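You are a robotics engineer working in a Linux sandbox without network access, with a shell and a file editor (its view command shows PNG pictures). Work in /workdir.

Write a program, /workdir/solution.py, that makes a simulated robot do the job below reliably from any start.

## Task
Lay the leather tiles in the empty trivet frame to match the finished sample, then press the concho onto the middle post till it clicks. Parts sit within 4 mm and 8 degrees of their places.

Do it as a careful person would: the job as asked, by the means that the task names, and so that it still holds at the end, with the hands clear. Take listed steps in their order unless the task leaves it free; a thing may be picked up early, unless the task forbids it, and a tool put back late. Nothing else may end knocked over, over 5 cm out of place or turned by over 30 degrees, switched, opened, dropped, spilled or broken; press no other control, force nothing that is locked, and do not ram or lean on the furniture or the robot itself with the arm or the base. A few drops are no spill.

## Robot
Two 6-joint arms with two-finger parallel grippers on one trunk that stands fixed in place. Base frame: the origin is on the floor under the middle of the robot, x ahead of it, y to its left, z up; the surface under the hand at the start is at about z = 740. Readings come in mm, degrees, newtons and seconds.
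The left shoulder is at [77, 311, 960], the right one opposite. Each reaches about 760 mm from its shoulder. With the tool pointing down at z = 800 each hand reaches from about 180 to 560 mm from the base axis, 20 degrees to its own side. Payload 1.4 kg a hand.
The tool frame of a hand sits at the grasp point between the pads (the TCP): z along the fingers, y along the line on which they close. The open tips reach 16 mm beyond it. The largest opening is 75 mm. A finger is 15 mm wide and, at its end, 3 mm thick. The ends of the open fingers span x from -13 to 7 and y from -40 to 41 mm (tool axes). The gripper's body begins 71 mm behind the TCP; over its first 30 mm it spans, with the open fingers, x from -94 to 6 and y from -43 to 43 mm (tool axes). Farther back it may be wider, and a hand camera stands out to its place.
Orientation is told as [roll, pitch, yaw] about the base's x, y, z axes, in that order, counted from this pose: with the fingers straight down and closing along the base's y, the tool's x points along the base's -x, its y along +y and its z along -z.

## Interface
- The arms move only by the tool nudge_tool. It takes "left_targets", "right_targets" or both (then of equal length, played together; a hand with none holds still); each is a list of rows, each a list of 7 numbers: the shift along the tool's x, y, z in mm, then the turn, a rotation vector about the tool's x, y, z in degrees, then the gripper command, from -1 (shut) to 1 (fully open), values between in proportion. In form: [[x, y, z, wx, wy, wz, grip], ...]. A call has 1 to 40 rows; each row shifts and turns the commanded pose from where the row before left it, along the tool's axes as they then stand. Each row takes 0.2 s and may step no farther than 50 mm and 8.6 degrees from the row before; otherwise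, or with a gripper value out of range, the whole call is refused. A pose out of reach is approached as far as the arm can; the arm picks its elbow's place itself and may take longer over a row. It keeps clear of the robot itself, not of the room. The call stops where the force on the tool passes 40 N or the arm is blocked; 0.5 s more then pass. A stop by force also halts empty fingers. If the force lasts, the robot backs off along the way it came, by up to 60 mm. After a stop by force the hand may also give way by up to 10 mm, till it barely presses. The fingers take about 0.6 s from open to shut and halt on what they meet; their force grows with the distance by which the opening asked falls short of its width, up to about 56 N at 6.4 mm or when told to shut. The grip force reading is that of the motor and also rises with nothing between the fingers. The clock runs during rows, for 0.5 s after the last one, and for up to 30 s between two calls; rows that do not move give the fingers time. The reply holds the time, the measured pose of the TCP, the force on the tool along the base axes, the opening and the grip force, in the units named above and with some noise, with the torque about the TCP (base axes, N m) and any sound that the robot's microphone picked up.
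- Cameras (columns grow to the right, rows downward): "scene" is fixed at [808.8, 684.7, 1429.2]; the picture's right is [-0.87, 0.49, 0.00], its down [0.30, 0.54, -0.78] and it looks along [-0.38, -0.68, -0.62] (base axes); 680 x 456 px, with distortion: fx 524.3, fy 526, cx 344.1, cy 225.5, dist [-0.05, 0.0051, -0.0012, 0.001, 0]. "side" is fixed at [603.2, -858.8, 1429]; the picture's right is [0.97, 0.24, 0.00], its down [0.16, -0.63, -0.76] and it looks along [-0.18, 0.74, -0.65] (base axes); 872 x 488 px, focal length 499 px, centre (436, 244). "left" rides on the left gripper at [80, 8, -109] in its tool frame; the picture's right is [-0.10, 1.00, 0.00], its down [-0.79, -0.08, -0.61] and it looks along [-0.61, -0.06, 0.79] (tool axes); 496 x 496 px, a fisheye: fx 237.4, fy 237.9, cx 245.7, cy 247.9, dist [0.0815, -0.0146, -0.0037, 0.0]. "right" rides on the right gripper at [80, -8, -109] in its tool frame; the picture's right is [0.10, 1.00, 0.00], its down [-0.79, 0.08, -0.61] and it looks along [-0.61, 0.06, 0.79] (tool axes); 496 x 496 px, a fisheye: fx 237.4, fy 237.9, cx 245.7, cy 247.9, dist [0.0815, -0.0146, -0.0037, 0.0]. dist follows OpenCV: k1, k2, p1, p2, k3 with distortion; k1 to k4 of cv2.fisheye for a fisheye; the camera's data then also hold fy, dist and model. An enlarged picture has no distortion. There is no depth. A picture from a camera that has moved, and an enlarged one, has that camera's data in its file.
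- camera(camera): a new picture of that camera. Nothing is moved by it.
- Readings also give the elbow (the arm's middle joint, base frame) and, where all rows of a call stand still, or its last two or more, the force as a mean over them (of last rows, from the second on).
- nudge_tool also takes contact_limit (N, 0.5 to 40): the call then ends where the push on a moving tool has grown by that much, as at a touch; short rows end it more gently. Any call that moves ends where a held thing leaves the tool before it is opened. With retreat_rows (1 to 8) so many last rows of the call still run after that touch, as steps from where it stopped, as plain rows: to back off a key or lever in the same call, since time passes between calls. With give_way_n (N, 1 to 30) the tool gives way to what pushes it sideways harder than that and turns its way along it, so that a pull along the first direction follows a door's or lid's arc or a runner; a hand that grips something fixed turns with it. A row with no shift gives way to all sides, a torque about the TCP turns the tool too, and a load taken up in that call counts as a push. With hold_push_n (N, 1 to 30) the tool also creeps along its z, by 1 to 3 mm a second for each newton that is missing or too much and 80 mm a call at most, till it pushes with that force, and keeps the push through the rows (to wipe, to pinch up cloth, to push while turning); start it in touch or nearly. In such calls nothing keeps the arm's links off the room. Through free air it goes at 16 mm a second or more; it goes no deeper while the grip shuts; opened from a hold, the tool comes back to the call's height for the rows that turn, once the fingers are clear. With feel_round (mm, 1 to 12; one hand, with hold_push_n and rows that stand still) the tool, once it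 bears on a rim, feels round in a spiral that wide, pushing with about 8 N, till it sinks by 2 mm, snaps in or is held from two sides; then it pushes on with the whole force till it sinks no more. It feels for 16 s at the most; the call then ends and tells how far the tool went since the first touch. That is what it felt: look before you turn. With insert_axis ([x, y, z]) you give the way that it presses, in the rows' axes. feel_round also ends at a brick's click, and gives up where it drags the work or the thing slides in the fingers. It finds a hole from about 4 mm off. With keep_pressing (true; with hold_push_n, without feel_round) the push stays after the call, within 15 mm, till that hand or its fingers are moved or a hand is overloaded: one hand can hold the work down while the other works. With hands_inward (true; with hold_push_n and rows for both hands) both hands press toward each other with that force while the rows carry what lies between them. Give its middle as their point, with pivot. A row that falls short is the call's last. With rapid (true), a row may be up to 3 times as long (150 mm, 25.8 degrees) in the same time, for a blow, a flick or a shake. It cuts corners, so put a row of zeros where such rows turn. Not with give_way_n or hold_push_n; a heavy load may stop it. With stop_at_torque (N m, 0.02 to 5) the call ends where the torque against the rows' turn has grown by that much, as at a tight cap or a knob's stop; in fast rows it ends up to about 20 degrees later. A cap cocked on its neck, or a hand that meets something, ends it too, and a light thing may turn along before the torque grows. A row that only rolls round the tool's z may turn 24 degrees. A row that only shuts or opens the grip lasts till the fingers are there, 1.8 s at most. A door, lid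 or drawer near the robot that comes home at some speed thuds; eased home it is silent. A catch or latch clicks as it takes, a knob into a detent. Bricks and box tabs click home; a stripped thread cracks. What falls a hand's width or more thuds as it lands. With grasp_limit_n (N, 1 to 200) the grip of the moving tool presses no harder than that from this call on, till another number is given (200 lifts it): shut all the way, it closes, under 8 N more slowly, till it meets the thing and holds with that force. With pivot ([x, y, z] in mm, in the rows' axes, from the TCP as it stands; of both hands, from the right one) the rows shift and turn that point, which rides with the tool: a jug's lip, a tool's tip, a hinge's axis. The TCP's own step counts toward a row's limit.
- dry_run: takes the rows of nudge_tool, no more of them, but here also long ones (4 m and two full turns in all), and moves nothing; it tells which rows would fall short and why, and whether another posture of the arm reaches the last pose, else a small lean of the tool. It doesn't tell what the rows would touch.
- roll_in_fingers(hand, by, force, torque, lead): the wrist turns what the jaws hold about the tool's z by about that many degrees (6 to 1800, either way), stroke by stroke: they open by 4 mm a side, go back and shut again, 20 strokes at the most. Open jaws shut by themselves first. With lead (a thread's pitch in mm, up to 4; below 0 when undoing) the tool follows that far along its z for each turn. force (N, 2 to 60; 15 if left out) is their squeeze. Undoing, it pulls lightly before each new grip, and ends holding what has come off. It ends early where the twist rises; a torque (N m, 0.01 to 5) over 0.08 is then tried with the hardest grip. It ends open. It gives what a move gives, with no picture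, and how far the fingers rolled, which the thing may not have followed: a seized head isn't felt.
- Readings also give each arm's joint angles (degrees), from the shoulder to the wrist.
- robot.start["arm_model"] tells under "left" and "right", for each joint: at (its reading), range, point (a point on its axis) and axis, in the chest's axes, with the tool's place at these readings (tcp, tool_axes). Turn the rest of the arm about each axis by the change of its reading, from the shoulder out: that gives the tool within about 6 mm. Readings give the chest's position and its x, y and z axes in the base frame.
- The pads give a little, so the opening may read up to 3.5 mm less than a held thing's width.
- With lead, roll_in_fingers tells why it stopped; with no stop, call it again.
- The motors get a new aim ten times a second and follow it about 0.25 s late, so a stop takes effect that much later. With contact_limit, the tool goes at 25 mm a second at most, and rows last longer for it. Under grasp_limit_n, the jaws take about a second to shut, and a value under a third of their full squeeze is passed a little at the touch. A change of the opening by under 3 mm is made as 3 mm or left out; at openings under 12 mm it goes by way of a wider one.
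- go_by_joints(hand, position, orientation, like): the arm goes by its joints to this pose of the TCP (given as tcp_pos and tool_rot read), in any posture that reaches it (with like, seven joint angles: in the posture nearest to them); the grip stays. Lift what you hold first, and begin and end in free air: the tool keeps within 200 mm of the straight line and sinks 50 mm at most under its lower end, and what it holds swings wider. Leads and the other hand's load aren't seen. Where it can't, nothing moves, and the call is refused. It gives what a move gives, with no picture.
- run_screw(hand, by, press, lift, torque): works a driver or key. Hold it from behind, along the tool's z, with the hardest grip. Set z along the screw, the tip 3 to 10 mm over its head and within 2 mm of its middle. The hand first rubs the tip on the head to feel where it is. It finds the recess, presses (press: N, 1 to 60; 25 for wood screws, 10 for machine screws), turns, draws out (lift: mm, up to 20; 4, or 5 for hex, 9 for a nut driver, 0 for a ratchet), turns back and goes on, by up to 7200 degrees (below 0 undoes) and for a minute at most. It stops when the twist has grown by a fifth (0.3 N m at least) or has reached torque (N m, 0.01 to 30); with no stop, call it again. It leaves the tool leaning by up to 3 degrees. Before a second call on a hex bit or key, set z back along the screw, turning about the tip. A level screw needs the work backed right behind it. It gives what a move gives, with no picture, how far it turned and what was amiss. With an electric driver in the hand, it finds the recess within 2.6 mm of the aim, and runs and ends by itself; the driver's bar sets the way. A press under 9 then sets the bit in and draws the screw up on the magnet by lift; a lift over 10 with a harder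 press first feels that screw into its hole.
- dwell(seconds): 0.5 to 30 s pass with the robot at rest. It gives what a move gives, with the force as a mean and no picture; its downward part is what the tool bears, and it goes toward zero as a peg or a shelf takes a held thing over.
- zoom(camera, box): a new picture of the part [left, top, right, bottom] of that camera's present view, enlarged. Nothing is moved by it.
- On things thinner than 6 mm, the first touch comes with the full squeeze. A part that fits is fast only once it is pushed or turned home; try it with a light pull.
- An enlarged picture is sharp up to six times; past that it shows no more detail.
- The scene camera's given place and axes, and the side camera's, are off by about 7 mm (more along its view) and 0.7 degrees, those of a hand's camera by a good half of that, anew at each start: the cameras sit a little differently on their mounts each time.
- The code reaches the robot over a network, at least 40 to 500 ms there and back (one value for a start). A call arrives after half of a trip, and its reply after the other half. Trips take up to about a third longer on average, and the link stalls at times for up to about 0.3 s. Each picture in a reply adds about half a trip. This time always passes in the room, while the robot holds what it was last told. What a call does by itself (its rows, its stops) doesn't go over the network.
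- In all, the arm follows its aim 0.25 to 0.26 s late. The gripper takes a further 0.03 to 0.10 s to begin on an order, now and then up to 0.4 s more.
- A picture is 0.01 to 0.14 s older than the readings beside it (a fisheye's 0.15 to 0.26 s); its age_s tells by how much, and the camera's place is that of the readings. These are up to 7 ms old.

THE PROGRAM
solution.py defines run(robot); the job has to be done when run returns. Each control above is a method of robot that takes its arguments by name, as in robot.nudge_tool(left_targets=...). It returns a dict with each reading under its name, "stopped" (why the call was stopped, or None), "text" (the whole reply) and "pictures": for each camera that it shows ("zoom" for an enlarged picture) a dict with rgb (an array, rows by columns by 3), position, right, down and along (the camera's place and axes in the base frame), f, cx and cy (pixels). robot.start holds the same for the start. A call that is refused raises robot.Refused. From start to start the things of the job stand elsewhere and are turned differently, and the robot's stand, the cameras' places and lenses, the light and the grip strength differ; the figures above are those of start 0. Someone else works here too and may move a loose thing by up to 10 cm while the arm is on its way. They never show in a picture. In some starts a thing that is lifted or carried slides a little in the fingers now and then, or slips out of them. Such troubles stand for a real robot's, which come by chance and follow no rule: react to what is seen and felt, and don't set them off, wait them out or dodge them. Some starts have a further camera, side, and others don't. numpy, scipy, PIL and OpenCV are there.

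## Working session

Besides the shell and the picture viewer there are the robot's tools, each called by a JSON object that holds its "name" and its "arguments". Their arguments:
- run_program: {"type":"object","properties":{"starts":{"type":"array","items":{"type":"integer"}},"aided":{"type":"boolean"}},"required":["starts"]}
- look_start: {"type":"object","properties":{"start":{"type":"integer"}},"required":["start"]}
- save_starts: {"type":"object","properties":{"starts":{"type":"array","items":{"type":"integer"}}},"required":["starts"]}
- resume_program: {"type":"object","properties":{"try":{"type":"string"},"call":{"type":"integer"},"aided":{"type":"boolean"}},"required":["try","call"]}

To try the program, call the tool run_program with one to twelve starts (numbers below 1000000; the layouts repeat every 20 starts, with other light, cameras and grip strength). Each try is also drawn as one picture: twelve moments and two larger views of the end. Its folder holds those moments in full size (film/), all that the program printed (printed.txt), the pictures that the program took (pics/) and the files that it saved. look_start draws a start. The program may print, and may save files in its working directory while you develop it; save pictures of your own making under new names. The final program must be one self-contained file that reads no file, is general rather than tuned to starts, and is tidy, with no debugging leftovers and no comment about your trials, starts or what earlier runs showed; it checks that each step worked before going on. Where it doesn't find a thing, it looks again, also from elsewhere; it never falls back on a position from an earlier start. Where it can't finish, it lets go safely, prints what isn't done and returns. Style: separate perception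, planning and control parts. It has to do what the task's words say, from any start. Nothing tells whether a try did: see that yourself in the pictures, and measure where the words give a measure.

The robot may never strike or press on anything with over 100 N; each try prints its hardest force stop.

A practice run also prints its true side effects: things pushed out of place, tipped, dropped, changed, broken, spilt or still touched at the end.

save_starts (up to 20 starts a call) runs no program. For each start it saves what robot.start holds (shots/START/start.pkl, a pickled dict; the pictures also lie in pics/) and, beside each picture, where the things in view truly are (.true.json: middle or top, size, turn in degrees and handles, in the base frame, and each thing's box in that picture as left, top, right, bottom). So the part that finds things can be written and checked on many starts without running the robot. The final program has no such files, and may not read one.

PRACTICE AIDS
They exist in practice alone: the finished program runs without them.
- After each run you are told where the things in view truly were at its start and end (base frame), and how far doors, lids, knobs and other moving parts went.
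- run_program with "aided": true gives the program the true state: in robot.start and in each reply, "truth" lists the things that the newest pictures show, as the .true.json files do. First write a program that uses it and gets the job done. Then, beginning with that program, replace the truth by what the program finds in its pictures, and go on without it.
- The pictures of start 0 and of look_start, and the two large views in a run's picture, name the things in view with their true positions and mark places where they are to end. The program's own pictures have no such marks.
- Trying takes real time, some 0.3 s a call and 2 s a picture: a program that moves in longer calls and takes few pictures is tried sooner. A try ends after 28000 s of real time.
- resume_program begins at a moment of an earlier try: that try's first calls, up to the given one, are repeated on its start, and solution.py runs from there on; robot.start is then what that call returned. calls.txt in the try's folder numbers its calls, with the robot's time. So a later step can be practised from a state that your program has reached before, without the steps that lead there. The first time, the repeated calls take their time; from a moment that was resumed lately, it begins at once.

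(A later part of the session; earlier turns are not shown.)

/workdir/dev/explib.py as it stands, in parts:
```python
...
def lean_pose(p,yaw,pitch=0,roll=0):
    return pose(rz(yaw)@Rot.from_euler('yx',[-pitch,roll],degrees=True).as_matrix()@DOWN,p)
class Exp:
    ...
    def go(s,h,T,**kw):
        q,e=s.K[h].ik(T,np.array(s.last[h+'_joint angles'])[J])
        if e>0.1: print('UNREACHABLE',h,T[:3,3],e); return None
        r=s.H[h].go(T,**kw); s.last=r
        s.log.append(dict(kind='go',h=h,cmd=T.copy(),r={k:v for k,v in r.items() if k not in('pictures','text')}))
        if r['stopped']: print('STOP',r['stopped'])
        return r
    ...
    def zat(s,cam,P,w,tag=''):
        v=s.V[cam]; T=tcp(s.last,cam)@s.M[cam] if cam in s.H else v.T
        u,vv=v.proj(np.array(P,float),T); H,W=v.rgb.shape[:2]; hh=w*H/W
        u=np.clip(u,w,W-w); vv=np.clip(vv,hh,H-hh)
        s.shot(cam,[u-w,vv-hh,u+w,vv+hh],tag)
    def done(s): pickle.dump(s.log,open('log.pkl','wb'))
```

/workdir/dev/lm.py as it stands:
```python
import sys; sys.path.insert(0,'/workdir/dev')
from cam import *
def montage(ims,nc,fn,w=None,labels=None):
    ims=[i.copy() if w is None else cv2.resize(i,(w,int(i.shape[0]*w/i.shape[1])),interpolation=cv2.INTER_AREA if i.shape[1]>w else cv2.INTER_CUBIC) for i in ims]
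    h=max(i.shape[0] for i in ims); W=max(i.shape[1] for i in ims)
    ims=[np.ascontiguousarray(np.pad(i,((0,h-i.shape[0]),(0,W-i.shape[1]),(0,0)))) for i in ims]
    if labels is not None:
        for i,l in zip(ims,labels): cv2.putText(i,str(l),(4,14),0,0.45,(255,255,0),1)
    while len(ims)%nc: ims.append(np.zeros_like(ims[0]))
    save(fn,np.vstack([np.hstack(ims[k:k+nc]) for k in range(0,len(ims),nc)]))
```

```bash
cd /workdir; cat > solution.py <<'EOF'
import sys; sys.path.insert(0,'/workdir/dev')
from explib import *
def show(r,h='right'): print(r[h+'_tcp_pos'],r[h+'_tool_rot'],r[h+'_contact_force'],r.get(h+'_mean force'),r[h+'_gripper_width'],r[h+'_finger_force'],r['stopped'],[k for k in r if 'sound' in k or 'hear' in k])
def run(robot):
    E=Exp(robot); h='right'
    def tips(tag,w):
        T=tcp(E.last,h)
        for sg in (-1,1): E.zat(h,T[:3,3]+T[:3,:3]@[0,sg*w/2,8],41,tag)
        E.zat(h,T[:3,3]+T[:3,:3]@[0,0,10],80,tag+' both')
    E.go(h,lean_pose([440,-400,900],0))
    E.go(h,lean_pose([440,-400,800],0),extra=2); tips('open',75)
    E.zat('side',[440,-400,790],36,'fing')
    E.go(h,lean_pose([440,-400,800],0),grip=0.2,extra=5); show(E.last); tips('45',45)
    E.go(h,lean_pose([440,-400,800],0),grip=1,extra=5)
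    for z in (780,774,772,770,768,766,764,762,760,758,756):
        r=E.go(h,lean_pose([440,-400,z],0),extra=2); print(z,end=' '); show(r)
        if z in (772,768,764,760): E.zat(h,[400,-400,760],120,f'touch {z}'); E.zat('side',[440,-400,760],36,f'touch {z}')
    E.go(h,lean_pose([440,-400,850],0))
    E.go(h,lean_pose([300,-105,850],0))
    for p,yaw,pit in (([270,-105,800],0,0),([270,-105,790],70,0),([270,-125,790],90,35)):
        if E.go(h,lean_pose(p,yaw,pit),extra=2) is None: continue
        E.zat(h,[265,-105,757],42,'concho'); E.zat(h,[300,-105,757],150,'concho wide')
    E.go(h,lean_pose([270,-105,800],70),grip=0.2)
    E.go(h,lean_pose([267,-107,767],70),extra=2); E.zat(h,[265,-105,757],60,'concho at')
    r=E.go(h,lean_pose([267,-107,767],70),grip=-1,extra=7,grasp_limit_n=20); show(r); E.zat(h,[265,-105,757],60,'concho held')
    E.go(h,lean_pose([267,-107,800],70),extra=2)
    E.go(h,lean_pose([350,-150,900],60),extra=2)
    for pit in (0,-25,-45,-65,-85):
        r=E.go(h,lean_pose([370,-200,950],90,pit),extra=2)
        if r is None: continue
        show(r); T=tcp(r,h); P=T[:3,3]+T[:3,:3]@[0,0,12]
        E.zat('side',P,30,f'under {pit}'); E.zat('scene',P,25,f'under {pit}')
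    E.done()
EOF
```

```text
(no output)
```

{"name": "run_program", "arguments": {"starts": [0], "aided": true}}

```text
start 0: the program ran to its end; ended at 56 s after 54 calls; force stops 0; side effects: none; picture: runs/006_start0/film.png
truly, at the start (base frame, mm): leather diamond tile middle [299.0, 48.0, 754.0], turned -132.0 degrees; leather diamond tile middle [350.0, -290.0, 754.0], turned -82.0 degrees; leather diamond tile middle [429.0, -285.0, 754.0], turned -84.0 degrees; leather diamond tile middle [534.0, 151.0, 754.0], turned -3.0 degrees; leather diamond tile middle [309.0, 293.0, 754.0], turned -63.0 degrees; leather diamond tile middle [572.0, -478.0, 754.0], turned 152.0 degrees; leather diamond tile middle [613.0, 82.0, 754.0], turned 78.0 degrees; leather diamond tile middle [321.0, -504.0, 754.0], turned -59.0 degrees; leather triangle tile middle [345.0, 195.0, 754.0], turned 6.0 degrees; leather triangle tile middle [481.0, 58.0, 754.0], turned 14.0 degrees; leather triangle tile middle [282.0, -196.0, 754.0], turned 170.0 degrees; leather triangle tile middle [512.0, -360.0, 754.0], turned -19.0 degrees; leather square tile middle [575.0, 250.0, 754.0], turned -27.0 degrees; leather square tile middle [429.0, 237.0, 754.0], turned 80.0 degrees; leather square tile middle [265.0, -290.0, 754.0], turned -45.0 degrees; leather square tile middle [350.0, -405.0, 754.0], turned -44.0 degrees
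truly, at the end (base frame, mm): leather diamond tile middle [299.0, 48.0, 754.0], turned -132.0 degrees; leather diamond tile middle [350.0, -290.0, 754.0], turned -82.0 degrees; leather diamond tile middle [429.0, -285.0, 754.0], turned -84.0 degrees; leather diamond tile middle [534.0, 151.0, 754.0], turned -3.0 degrees; leather diamond tile middle [309.0, 293.0, 754.0], turned -63.0 degrees; leather diamond tile middle [572.0, -478.0, 754.0], turned 152.0 degrees; leather diamond tile middle [613.0, 82.0, 754.0], turned 78.0 degrees; leather diamond tile middle [321.0, -504.0, 754.0], turned -59.0 degrees; leather triangle tile middle [345.0, 195.0, 754.0], turned 6.0 degrees; leather triangle tile middle [481.0, 58.0, 754.0], turned 14.0 degrees; leather triangle tile middle [282.0, -196.0, 754.0], turned 170.0 degrees; leather triangle tile middle [512.0, -360.0, 754.0], turned -19.0 degrees; leather square tile middle [575.0, 250.0, 754.0], turned -26.0 degrees; leather square tile middle [429.0, 237.0, 754.0], turned 80.0 degrees; leather square tile middle [265.0, -290.0, 754.0], turned -45.0 degrees; leather square tile middle [350.0, -405.0, 754.0], turned -44.0 degrees
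[437.6, -400.9, 801.0] [-0.3, 0.1, -0.1] [-1.1, 0.5, 0.7] [-0.28, 0.23, 0.24] 45.0 0.0 None []
780 [439.2, -400.1, 782.3] [0.0, -0.1, -0.1] [-0.8, 0.5, 0.5] [-0.18, -0.08, 0.37] 74.9 0.0 None []
774 [439.6, -400.1, 776.4] [0.0, -0.1, 0.0] [0.0, 0.9, 0.5] [-0.38, 0.08, 0.13] 74.9 0.0 None []
772 [439.6, -400.6, 773.5] [0.0, -0.1, -0.1] [-0.1, 0.3, 0.1] [-0.01, 0.18, 0.53] 74.9 0.0 None []
770 [439.9, -400.1, 771.6] [0.0, 0.0, 0.0] [-0.3, 0.3, -0.1] [-0.34, -0.14, 0.37] 74.9 0.1 None []
768 [439.7, -400.3, 769.2] [0.0, -0.1, -0.1] [-0.6, 0.8, 0.6] [-0.12, -0.2, 0.24] 74.9 0.2 None []
766 [439.9, -400.5, 767.0] [0.0, -0.1, -0.1] [-0.5, 0.5, 0.8] [0.23, -0.06, 0.23] 74.9 0.0 None []
764 [439.0, -400.2, 765.2] [0.0, -0.1, -0.1] [1.2, -0.1, 1.4] [0.36, -0.32, 1.92] 74.9 0.0 None []
762 [439.0, -400.0, 764.7] [0.0, 0.0, -0.1] [-0.2, -0.3, 5.8] [-0.68, -0.67, 5.38] 74.9 0.0 None []
760 [438.9, -400.2, 764.4] [0.0, 0.0, -0.1] [0.7, -0.7, 8.1] [0.29, -0.82, 8.02] 74.9 0.0 None []
758 [438.9, -399.7, 764.1] [0.1, 0.0, 0.0] [0.7, -0.6, 10.7] [-0.14, -1.2, 10.43] 74.9 0.1 None []
756 [438.5, -400.0, 763.6] [0.1, 0.1, -0.1] [1.6, -2.1, 13.8] [0.95, -1.25, 14.52] 74.9 0.0 None []
[256.4, -104.4, 766.3] [3.0, 0.4, 69.2] [-2.7, 0.7, 1.7] [-3.07, 1.89, 3.49] 21.1 16.8 None []
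[370.4, -199.6, 948.1] [-0.1, 0.0, 89.8] [-0.6, 0.0, -0.3] [0.28, 0.48, -0.09] 0.5 0.2 None []
[370.4, -198.9, 949.1] [0.1, 24.9, 90.2] [-0.8, -0.8, -0.9] [-0.84, -0.46, -0.09] 0.5 0.1 None []
UNREACHABLE right [ 370. -200.  950.] 20.04085522335066
UNREACHABLE right [ 370. -200.  950.] 65.56336557232271
UNREACHABLE right [ 370. -200.  950.] 143.81964370382263
```

```bash
cd /workdir; cat > tmp/r.py <<'EOF'
import sys; sys.path.insert(0,'dev')
from lm import *
log=[l for l in pickle.load(open('runs/006_start0/log.pkl','rb')) if l['kind']=='pic']
S=[(i,l) for i,l in enumerate(log) if l['cam']=='right']
montage([l['pic']['rgb'] for i,l in S],5,'tmp/a.png',labels=[(i,l['tag']) for i,l in S],w=400)
S=[(i,l) for i,l in enumerate(log) if l['cam']!='right']
montage([l['pic']['rgb'] for i,l in S],3,'tmp/b.png',labels=[(i,l['tag']) for i,l in S],w=600)
EOF
python3 tmp/r.py
```

```text
(no output)
```

View /workdir/tmp/a.png

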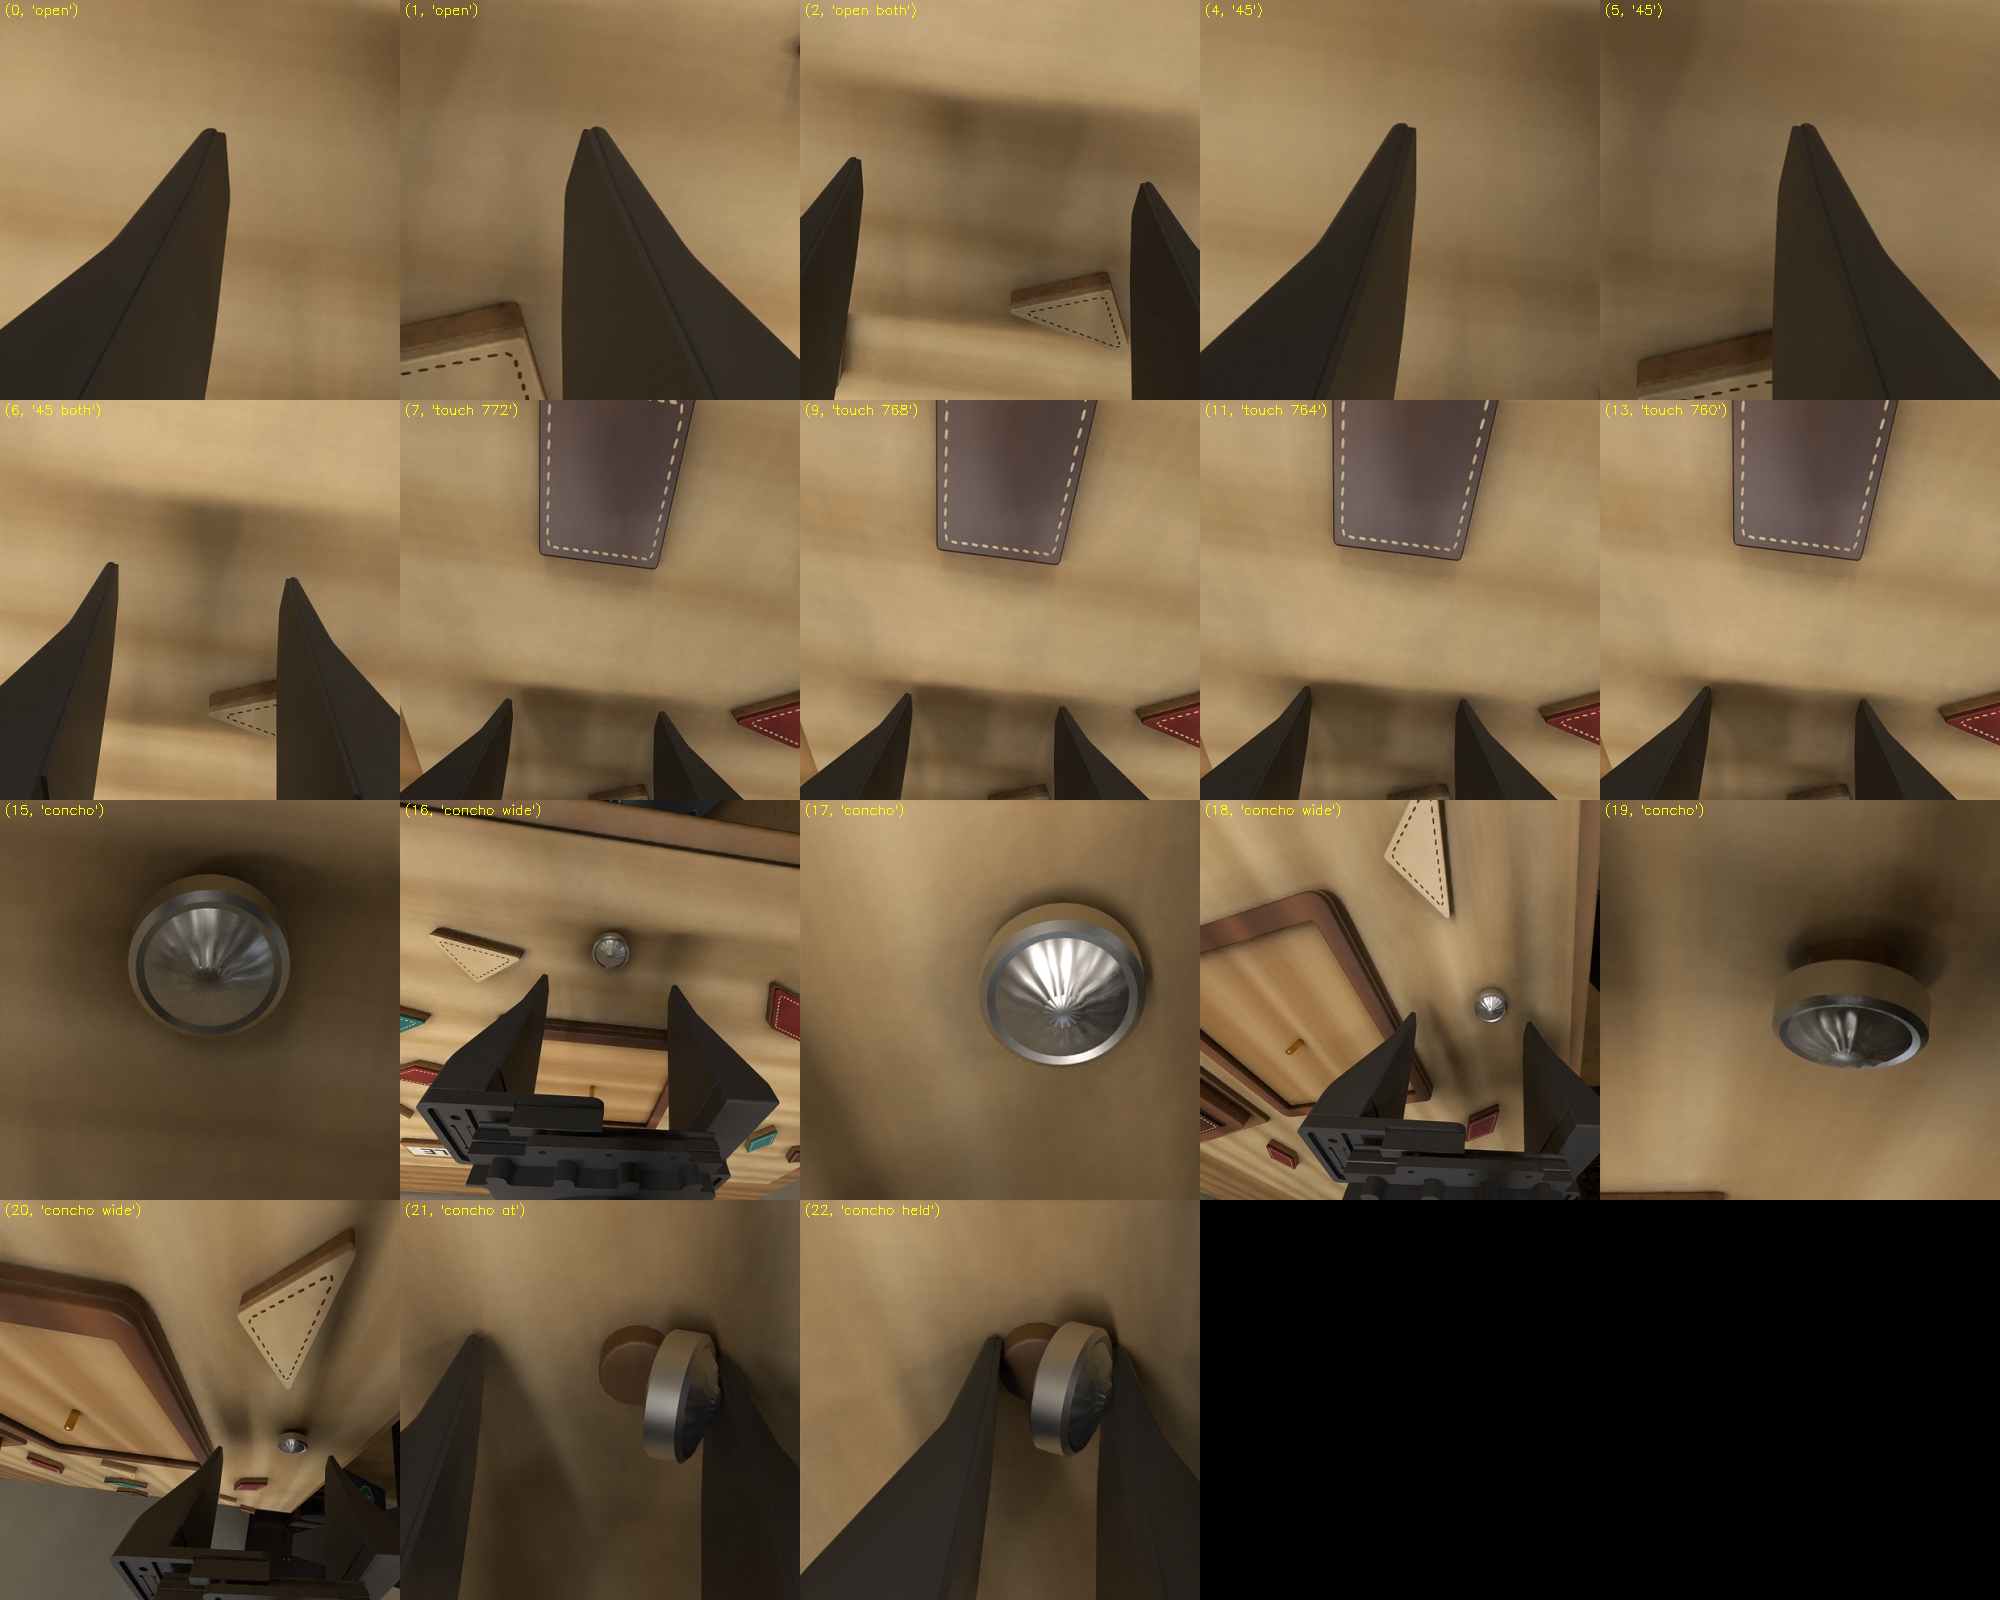

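View /workdir/tmp/b.png

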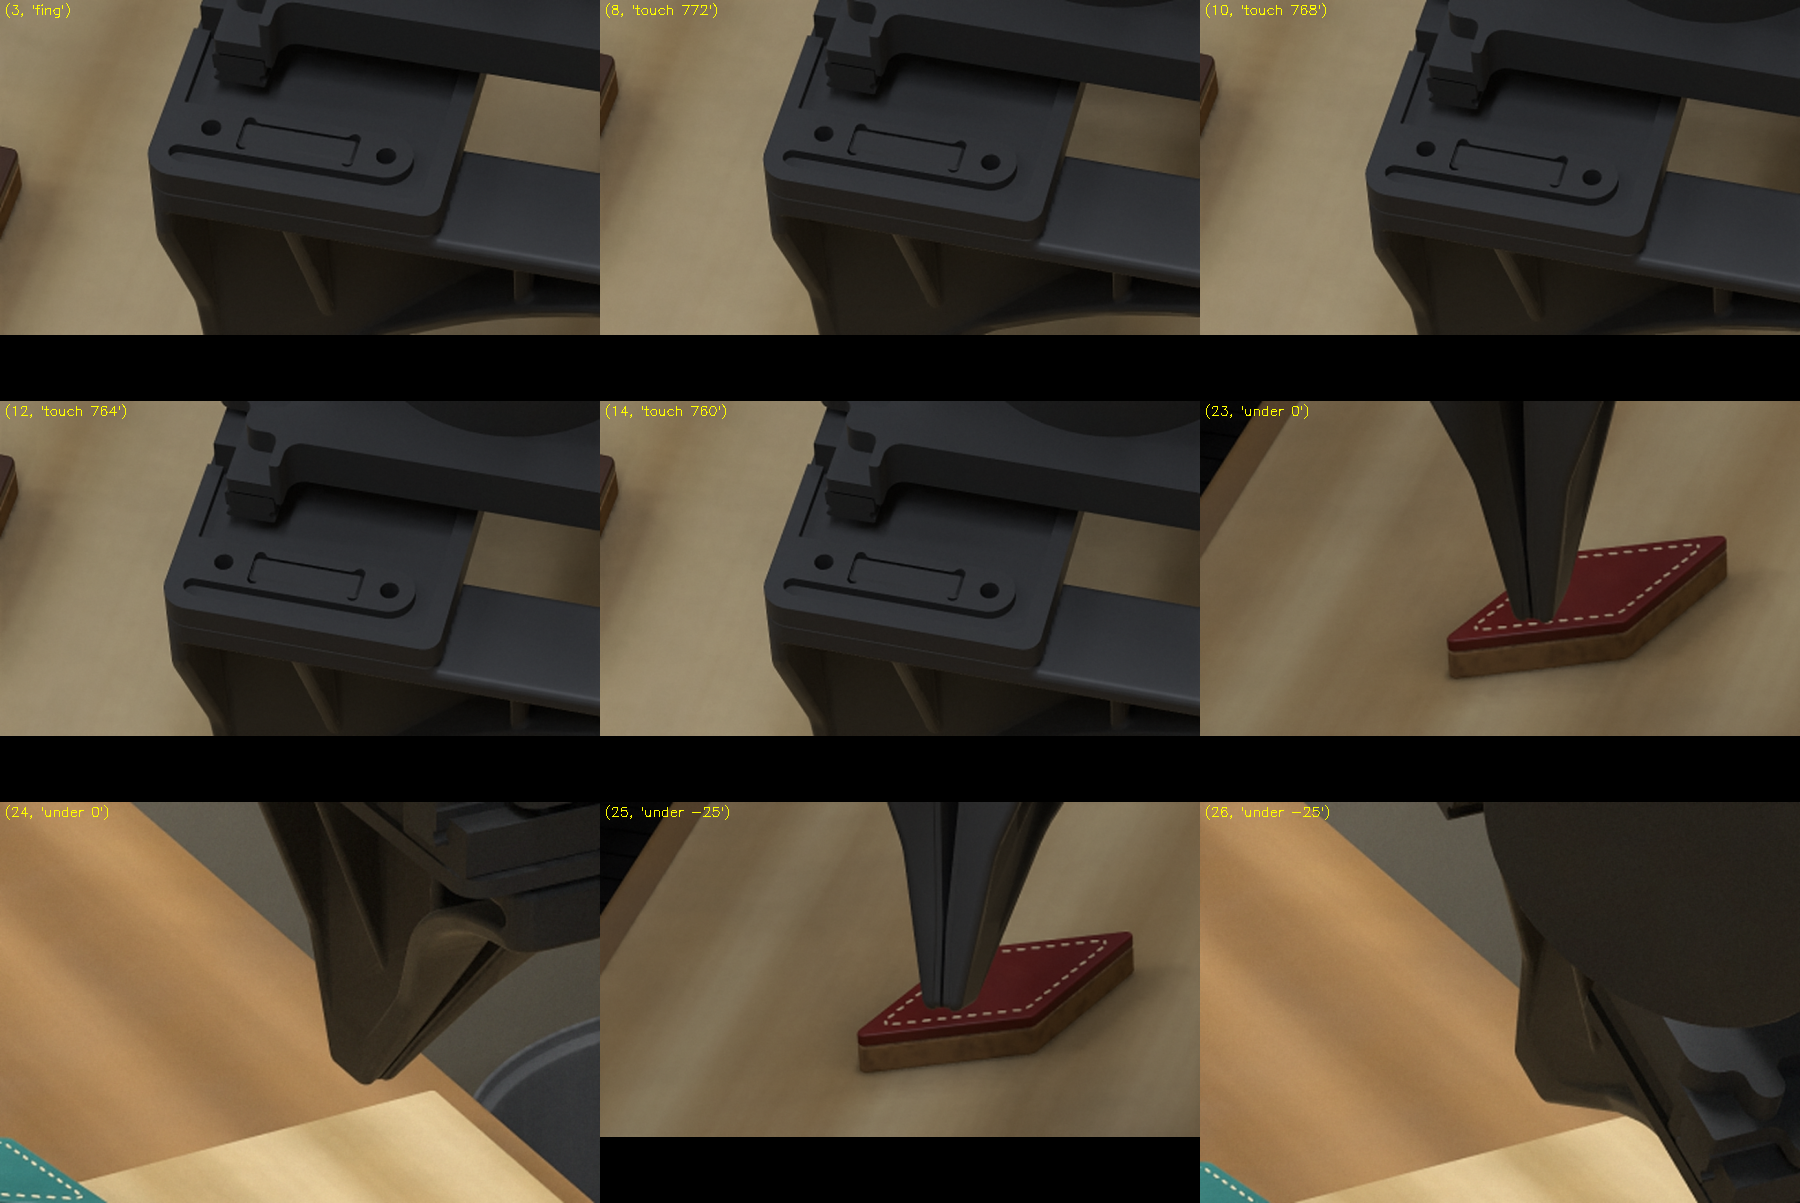

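```bash
cd /workdir; ls -la . dev runs | head -120; cat dev/base.py dev/kin.py dev/cam.py dev/explib.py
```

```text
.:
total 36
drwxr-xr-x  8 agent agent 4096 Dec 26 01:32 .
drwxr-xr-x 22 root  root  4096 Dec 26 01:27 ..
drwxr-xr-x  3 agent agent 4096 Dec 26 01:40 dev
drwxr-xr-x  2 agent agent 4096 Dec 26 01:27 pics
drwxr-xr-x  7 agent agent 4096 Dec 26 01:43 runs
drwxr-xr-x 22 agent agent 4096 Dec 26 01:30 shots
-rw-r--r--  1 agent agent 2007 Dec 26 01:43 solution.py
drwxr-xr-x  3 agent agent 4096 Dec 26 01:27 start0
drwxr-xr-x  2 agent agent 4096 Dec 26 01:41 tmp

dev:
total 64
drwxr-xr-x 3 agent agent 4096 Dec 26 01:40 .
drwxr-xr-x 8 agent agent 4096 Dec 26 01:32 ..
drwxr-xr-x 2 agent agent 4096 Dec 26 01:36 __pycache__
-rw-r--r-- 1 agent agent 1451 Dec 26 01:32 base.py
-rw-r--r-- 1 agent agent 4516 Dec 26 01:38 cal1.py
-rw-r--r-- 1 agent agent 3735 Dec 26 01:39 cal2.py
-rw-r--r-- 1 agent agent 2101 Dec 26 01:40 cal3.py
-rw-r--r-- 1 agent agent 4494 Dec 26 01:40 cal4.py
-rw-r--r-- 1 agent agent 1623 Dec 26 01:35 cam.py
-rw-r--r-- 1 agent agent 2027 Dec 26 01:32 exp1.py
-rw-r--r-- 1 agent agent 1628 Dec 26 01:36 explib.py
-rw-r--r-- 1 agent agent 2880 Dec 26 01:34 kin.py
-rw-r--r-- 1 agent agent  683 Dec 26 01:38 lm.py
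-rw-r--r-- 1 agent agent  581 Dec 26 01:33 mont.py

runs:
total 28
drwxr-xr-x 7 agent agent 4096 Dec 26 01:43 .
drwxr-xr-x 8 agent agent 4096 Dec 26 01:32 ..
drwxr-xr-x 3 agent agent 4096 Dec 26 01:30 002_start1
drwxr-xr-x 4 agent agent 4096 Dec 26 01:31 003_start0
drwxr-xr-x 4 agent agent 4096 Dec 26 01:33 004_start0
drwxr-xr-x 4 agent agent 4096 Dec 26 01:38 005_start0
drwxr-xr-x 4 agent agent 4096 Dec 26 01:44 006_start0
import numpy as np, cv2, math, time
from scipy.spatial.transform import Rotation as Rot
DOWN = np.diag([-1.0, 1.0, -1.0])
def rot_from_reading(rpy):
    return Rot.from_euler('xyz', rpy, degrees=True).as_matrix() @ DOWN
def pose(R, p):
    T = np.eye(4); T[:3,:3]=R; T[:3,3]=p; return T
def inv(T):
    return pose(T[:3,:3].T, -T[:3,:3].T@T[:3,3])
def rz(deg):
    return Rot.from_euler('z',deg,degrees=True).as_matrix()
def down_pose(p,yaw): return pose(rz(yaw)@DOWN,p)
def tcp(r,h): return pose(rot_from_reading(r[h+'_tool_rot']), r[h+'_tcp_pos'])
def rows_between(A,B,grip,step=45,turn=8.0):
    D=inv(A)@B; rv=Rot.from_matrix(D[:3,:3]).as_rotvec()
    n=max(1,int(np.ceil(np.linalg.norm(D[:3,3])/step)),int(np.ceil(np.degrees(np.linalg.norm(rv))/turn)))
    rows=[]
    for i in range(n):
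        Ri=Rot.from_rotvec(rv*i/n).as_matrix()
        rows.append([*map(float,Ri.T@D[:3,3]/n),*map(float,np.degrees(rv)/n),grip])
    return rows
class Hand:
    def __init__(s,robot,name):
        s.robot=robot; s.name=name; s.cmd=tcp(robot.start,name); s.grip=1.0; s.last=robot.start
    def go(s,T,grip=None,extra=0,step=45,**kw):
        if grip is not None: s.grip=grip
        rows=rows_between(s.cmd,T,s.grip,step)+[[0,0,0,0,0,0,s.grip]]*extra
        for i in range(0,len(rows),40):
            r=s.robot.nudge_tool(**{s.name+'_targets':rows[i:i+40]},**kw)
        s.cmd=T.copy(); s.last=r
        return r
    def now(s): return tcp(s.last,s.name)
import numpy as np, pickle, sys
sys.path.insert(0,'/workdir/dev')
from base import *
J=[0,1,3,4,5,6]
class Kin:
    def __init__(s,start,h):
        m=start['arm_model'][h]
        C=np.array(start['chest axes']).T; c=np.array(start['chest position'])
        s.at=np.array(m['at'])[J]; s.lo,s.hi=np.array(m['range'])[J].T
        s.pt=np.array(m['point'])[J]@C.T+c; ax=np.array(m['axis'])[J]@C.T; s.ax=ax/np.linalg.norm(ax,axis=1)[:,None]
        U,_,V=np.linalg.svd(C@np.array(m['tool_axes']).T)
        s.T0=pose(U@V,C@np.array(m['tcp'])+c)
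    def fk(s,q,jac=False):
        R=np.eye(3);p=np.zeros(3);A=[];P=[]
        for a,pt,d in zip(s.ax,s.pt,np.radians(q-s.at)):
            A.append(R@a);P.append(R@pt+p)
            Ri=cv2.Rodrigues(a*d)[0]
            p=p+R@(pt-Ri@pt);R=R@Ri
        T=pose(R,p)@s.T0
        if not jac: return T
        A=np.array(A);P=np.array(P)
        return T,np.vstack([np.cross(A,T[:3,3]-P).T*np.pi/180,A.T])
    def ik(s,T,q,margin=2,it=40):
        q=np.array(q,float)
        W=np.array([1,1,1,3,3,3.])
        for _ in range(it):
            F,Jm=s.fk(q,True)
            e=np.r_[T[:3,3]-F[:3,3],np.degrees(cv2.Rodrigues(T[:3,:3]@F[:3,:3].T)[0].ravel())]
            if np.abs(e).max()<1e-3: break
            Jw=Jm*W[:,None]
            dq=np.linalg.solve(Jw.T@Jw+0.01*np.eye(6),Jw.T@(e*W))
            dq*=min(1,25/np.abs(dq).max())
            q=np.clip(q+dq,s.lo+margin,s.hi-margin)
        return q,np.abs(e).max()
if __name__=='__main__':
    st=pickle.load(open('shots/0/start.pkl','rb'))
    log=pickle.load(open('runs/004_start0/log.pkl','rb'))
    K=Kin(st,'right')
    for l in log[::2]:
        q=np.array(l['R']['right_joint angles'])[J]
        D=inv(tcp(l['R'],'right'))@K.fk(q)
        print(q,D[:3,3].round(2),np.degrees(cv2.Rodrigues(D[:3,:3])[0].ravel()).round(2))
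    for z in (770,790,810,830,860):
      for yaw in (0,45,90,110):
        rs=[]
        for r in range(100,700,5):
            q,e=K.ik(down_pose([60+r,-300,z],yaw),[0,40,80,50,90,-yaw])
            if e<.1: rs.append(r)
        print(z,yaw,min(rs),max(rs),K.ik(down_pose([60+max(rs),-300,z],yaw),[0,40,80,50,90,-yaw])[0].round())
    for tilt in (5,10,15,20,30):
        rs=[]
        for r in range(100,800,5):
            T=pose(Rot.from_euler('y',-tilt,degrees=True).as_matrix()@DOWN,[60+r,-300,800])
            q,e=K.ik(T,[0,40,80,50,90,0])
            if e<.1: rs.append(r)
        print('tilt',tilt,min(rs),max(rs))
    for s in range(20):
        st=pickle.load(open(f'shots/{s}/start.pkl','rb'))
        o=[]
        for h in ('left','right'):
            c=st['pictures'][h]; Tc=pose(np.array([c['right'],c['down'],c['along']]).T,c['position'])
            M=inv(tcp(st,h))@Tc
            o.append((M[:3,3].round(1),M[:3,2].round(3),c['f'],c['cx'],c['cy'],c['dist'][:2]))
        print(s,*o[0],'|',*o[1], st['pictures']['scene']['position'])
import numpy as np, cv2, sys, pickle, json, glob
sys.path.insert(0,'/workdir/dev')
from base import *
class View:
    def __init__(s,p):
        s.rgb=np.asarray(p['rgb']); s.f=p['f']; s.fy=p.get('fy',p['f']); s.cx=p['cx']; s.cy=p['cy']
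        s.model=p.get('model'); s.dist=p.get('dist')
        U,_,V=np.linalg.svd(np.array([p['right'],p['down'],p['along']]).T)
        s.T=pose(U@V,p['position'])
    def pix(s,P):
        P=np.asarray(P,float); x,y,z=P[...,0],P[...,1],P[...,2]
        if s.model=='fisheye':
            r=np.hypot(x,y)+1e-9; t=np.arctan2(r,z); k=s.dist; t2=t*t
            g=t*(1+t2*(k[0]+t2*(k[1]+t2*(k[2]+t2*k[3]))))/r; a,b=x*g,y*g
        else:
            z=np.maximum(z,1e-3); a,b=x/z,y/z
            if s.model=='radial':
                k1,k2,p1,p2,k3=s.dist; r2=a*a+b*b; g=1+r2*(k1+r2*(k2+r2*k3))
                a,b=a*g+2*p1*a*b+p2*(r2+2*a*a),b*g+p1*(r2+2*b*b)+2*p2*a*b
        return np.stack([s.cx+s.f*a,s.cy+s.fy*b],-1)
    def proj(s,P,T=None):
        T=s.T if T is None else T
        return s.pix((np.asarray(P)-T[:3,3])@T[:3,:3])
    def rect(s,x0,x1,y0,y1,z,res,T=None):
        X,Y=np.meshgrid(np.arange(x0,x1,res),np.arange(y0,y1,res),indexing='ij')
        uv=s.proj(np.stack([X,Y,np.full_like(X,z,dtype=float)],-1).astype(float),T).astype(np.float32)
        return cv2.remap(s.rgb,uv[...,0],uv[...,1],cv2.INTER_CUBIC)
def truth(s):
    th={}
    for f in glob.glob(f'/workdir/shots/{s}/pics/*.true.json'):
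        for t in json.load(open(f))['things']: th[tuple(t['centre'])]=t
    return list(th.values())
def save(fn,rgb): cv2.imwrite(fn,np.ascontiguousarray(rgb[...,::-1]))
import sys; sys.path.insert(0,'/workdir/dev')
from cam import *
from kin import Kin,J
import pickle
def lean_pose(p,yaw,pitch=0,roll=0):
    return pose(rz(yaw)@Rot.from_euler('yx',[-pitch,roll],degrees=True).as_matrix()@DOWN,p)
class Exp:
    def __init__(s,robot):
        s.robot=robot; s.log=[]; s.H={h:Hand(robot,h) for h in('left','right')}
        s.K={h:Kin(robot.start,h) for h in s.H}
        s.M={h:inv(tcp(robot.start,h))@View(robot.start['pictures'][h]).T for h in s.H}
        s.V={h:View(p) for h,p in robot.start['pictures'].items()}
        s.last=robot.start
    def go(s,h,T,**kw):
        q,e=s.K[h].ik(T,np.array(s.last[h+'_joint angles'])[J])
        if e>0.1: print('UNREACHABLE',h,T[:3,3],e); return None
        r=s.H[h].go(T,**kw); s.last=r
        s.log.append(dict(kind='go',h=h,cmd=T.copy(),r={k:v for k,v in r.items() if k not in('pictures','text')}))
        if r['stopped']: print('STOP',r['stopped'])
        return r
    def shot(s,cam,box=None,tag=''):
        r=s.robot.camera(camera=cam) if box is None else s.robot.zoom(camera=cam,box=[int(b) for b in box])
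        p=list(r['pictures'].values())[0]
        s.log.append(dict(kind='pic',tag=tag,cam=cam,box=box,pic=p,truth=r.get('truth'),r={k:v for k,v in s.last.items() if k not in('pictures','truth','text')}))
    def zat(s,cam,P,w,tag=''):
        v=s.V[cam]; T=tcp(s.last,cam)@s.M[cam] if cam in s.H else v.T
        u,vv=v.proj(np.array(P,float),T); H,W=v.rgb.shape[:2]; hh=w*H/W
        u=np.clip(u,w,W-w); vv=np.clip(vv,hh,H-hh)
        s.shot(cam,[u-w,vv-hh,u+w,vv+hh],tag)
    def done(s): pickle.dump(s.log,open('log.pkl','wb'))
```

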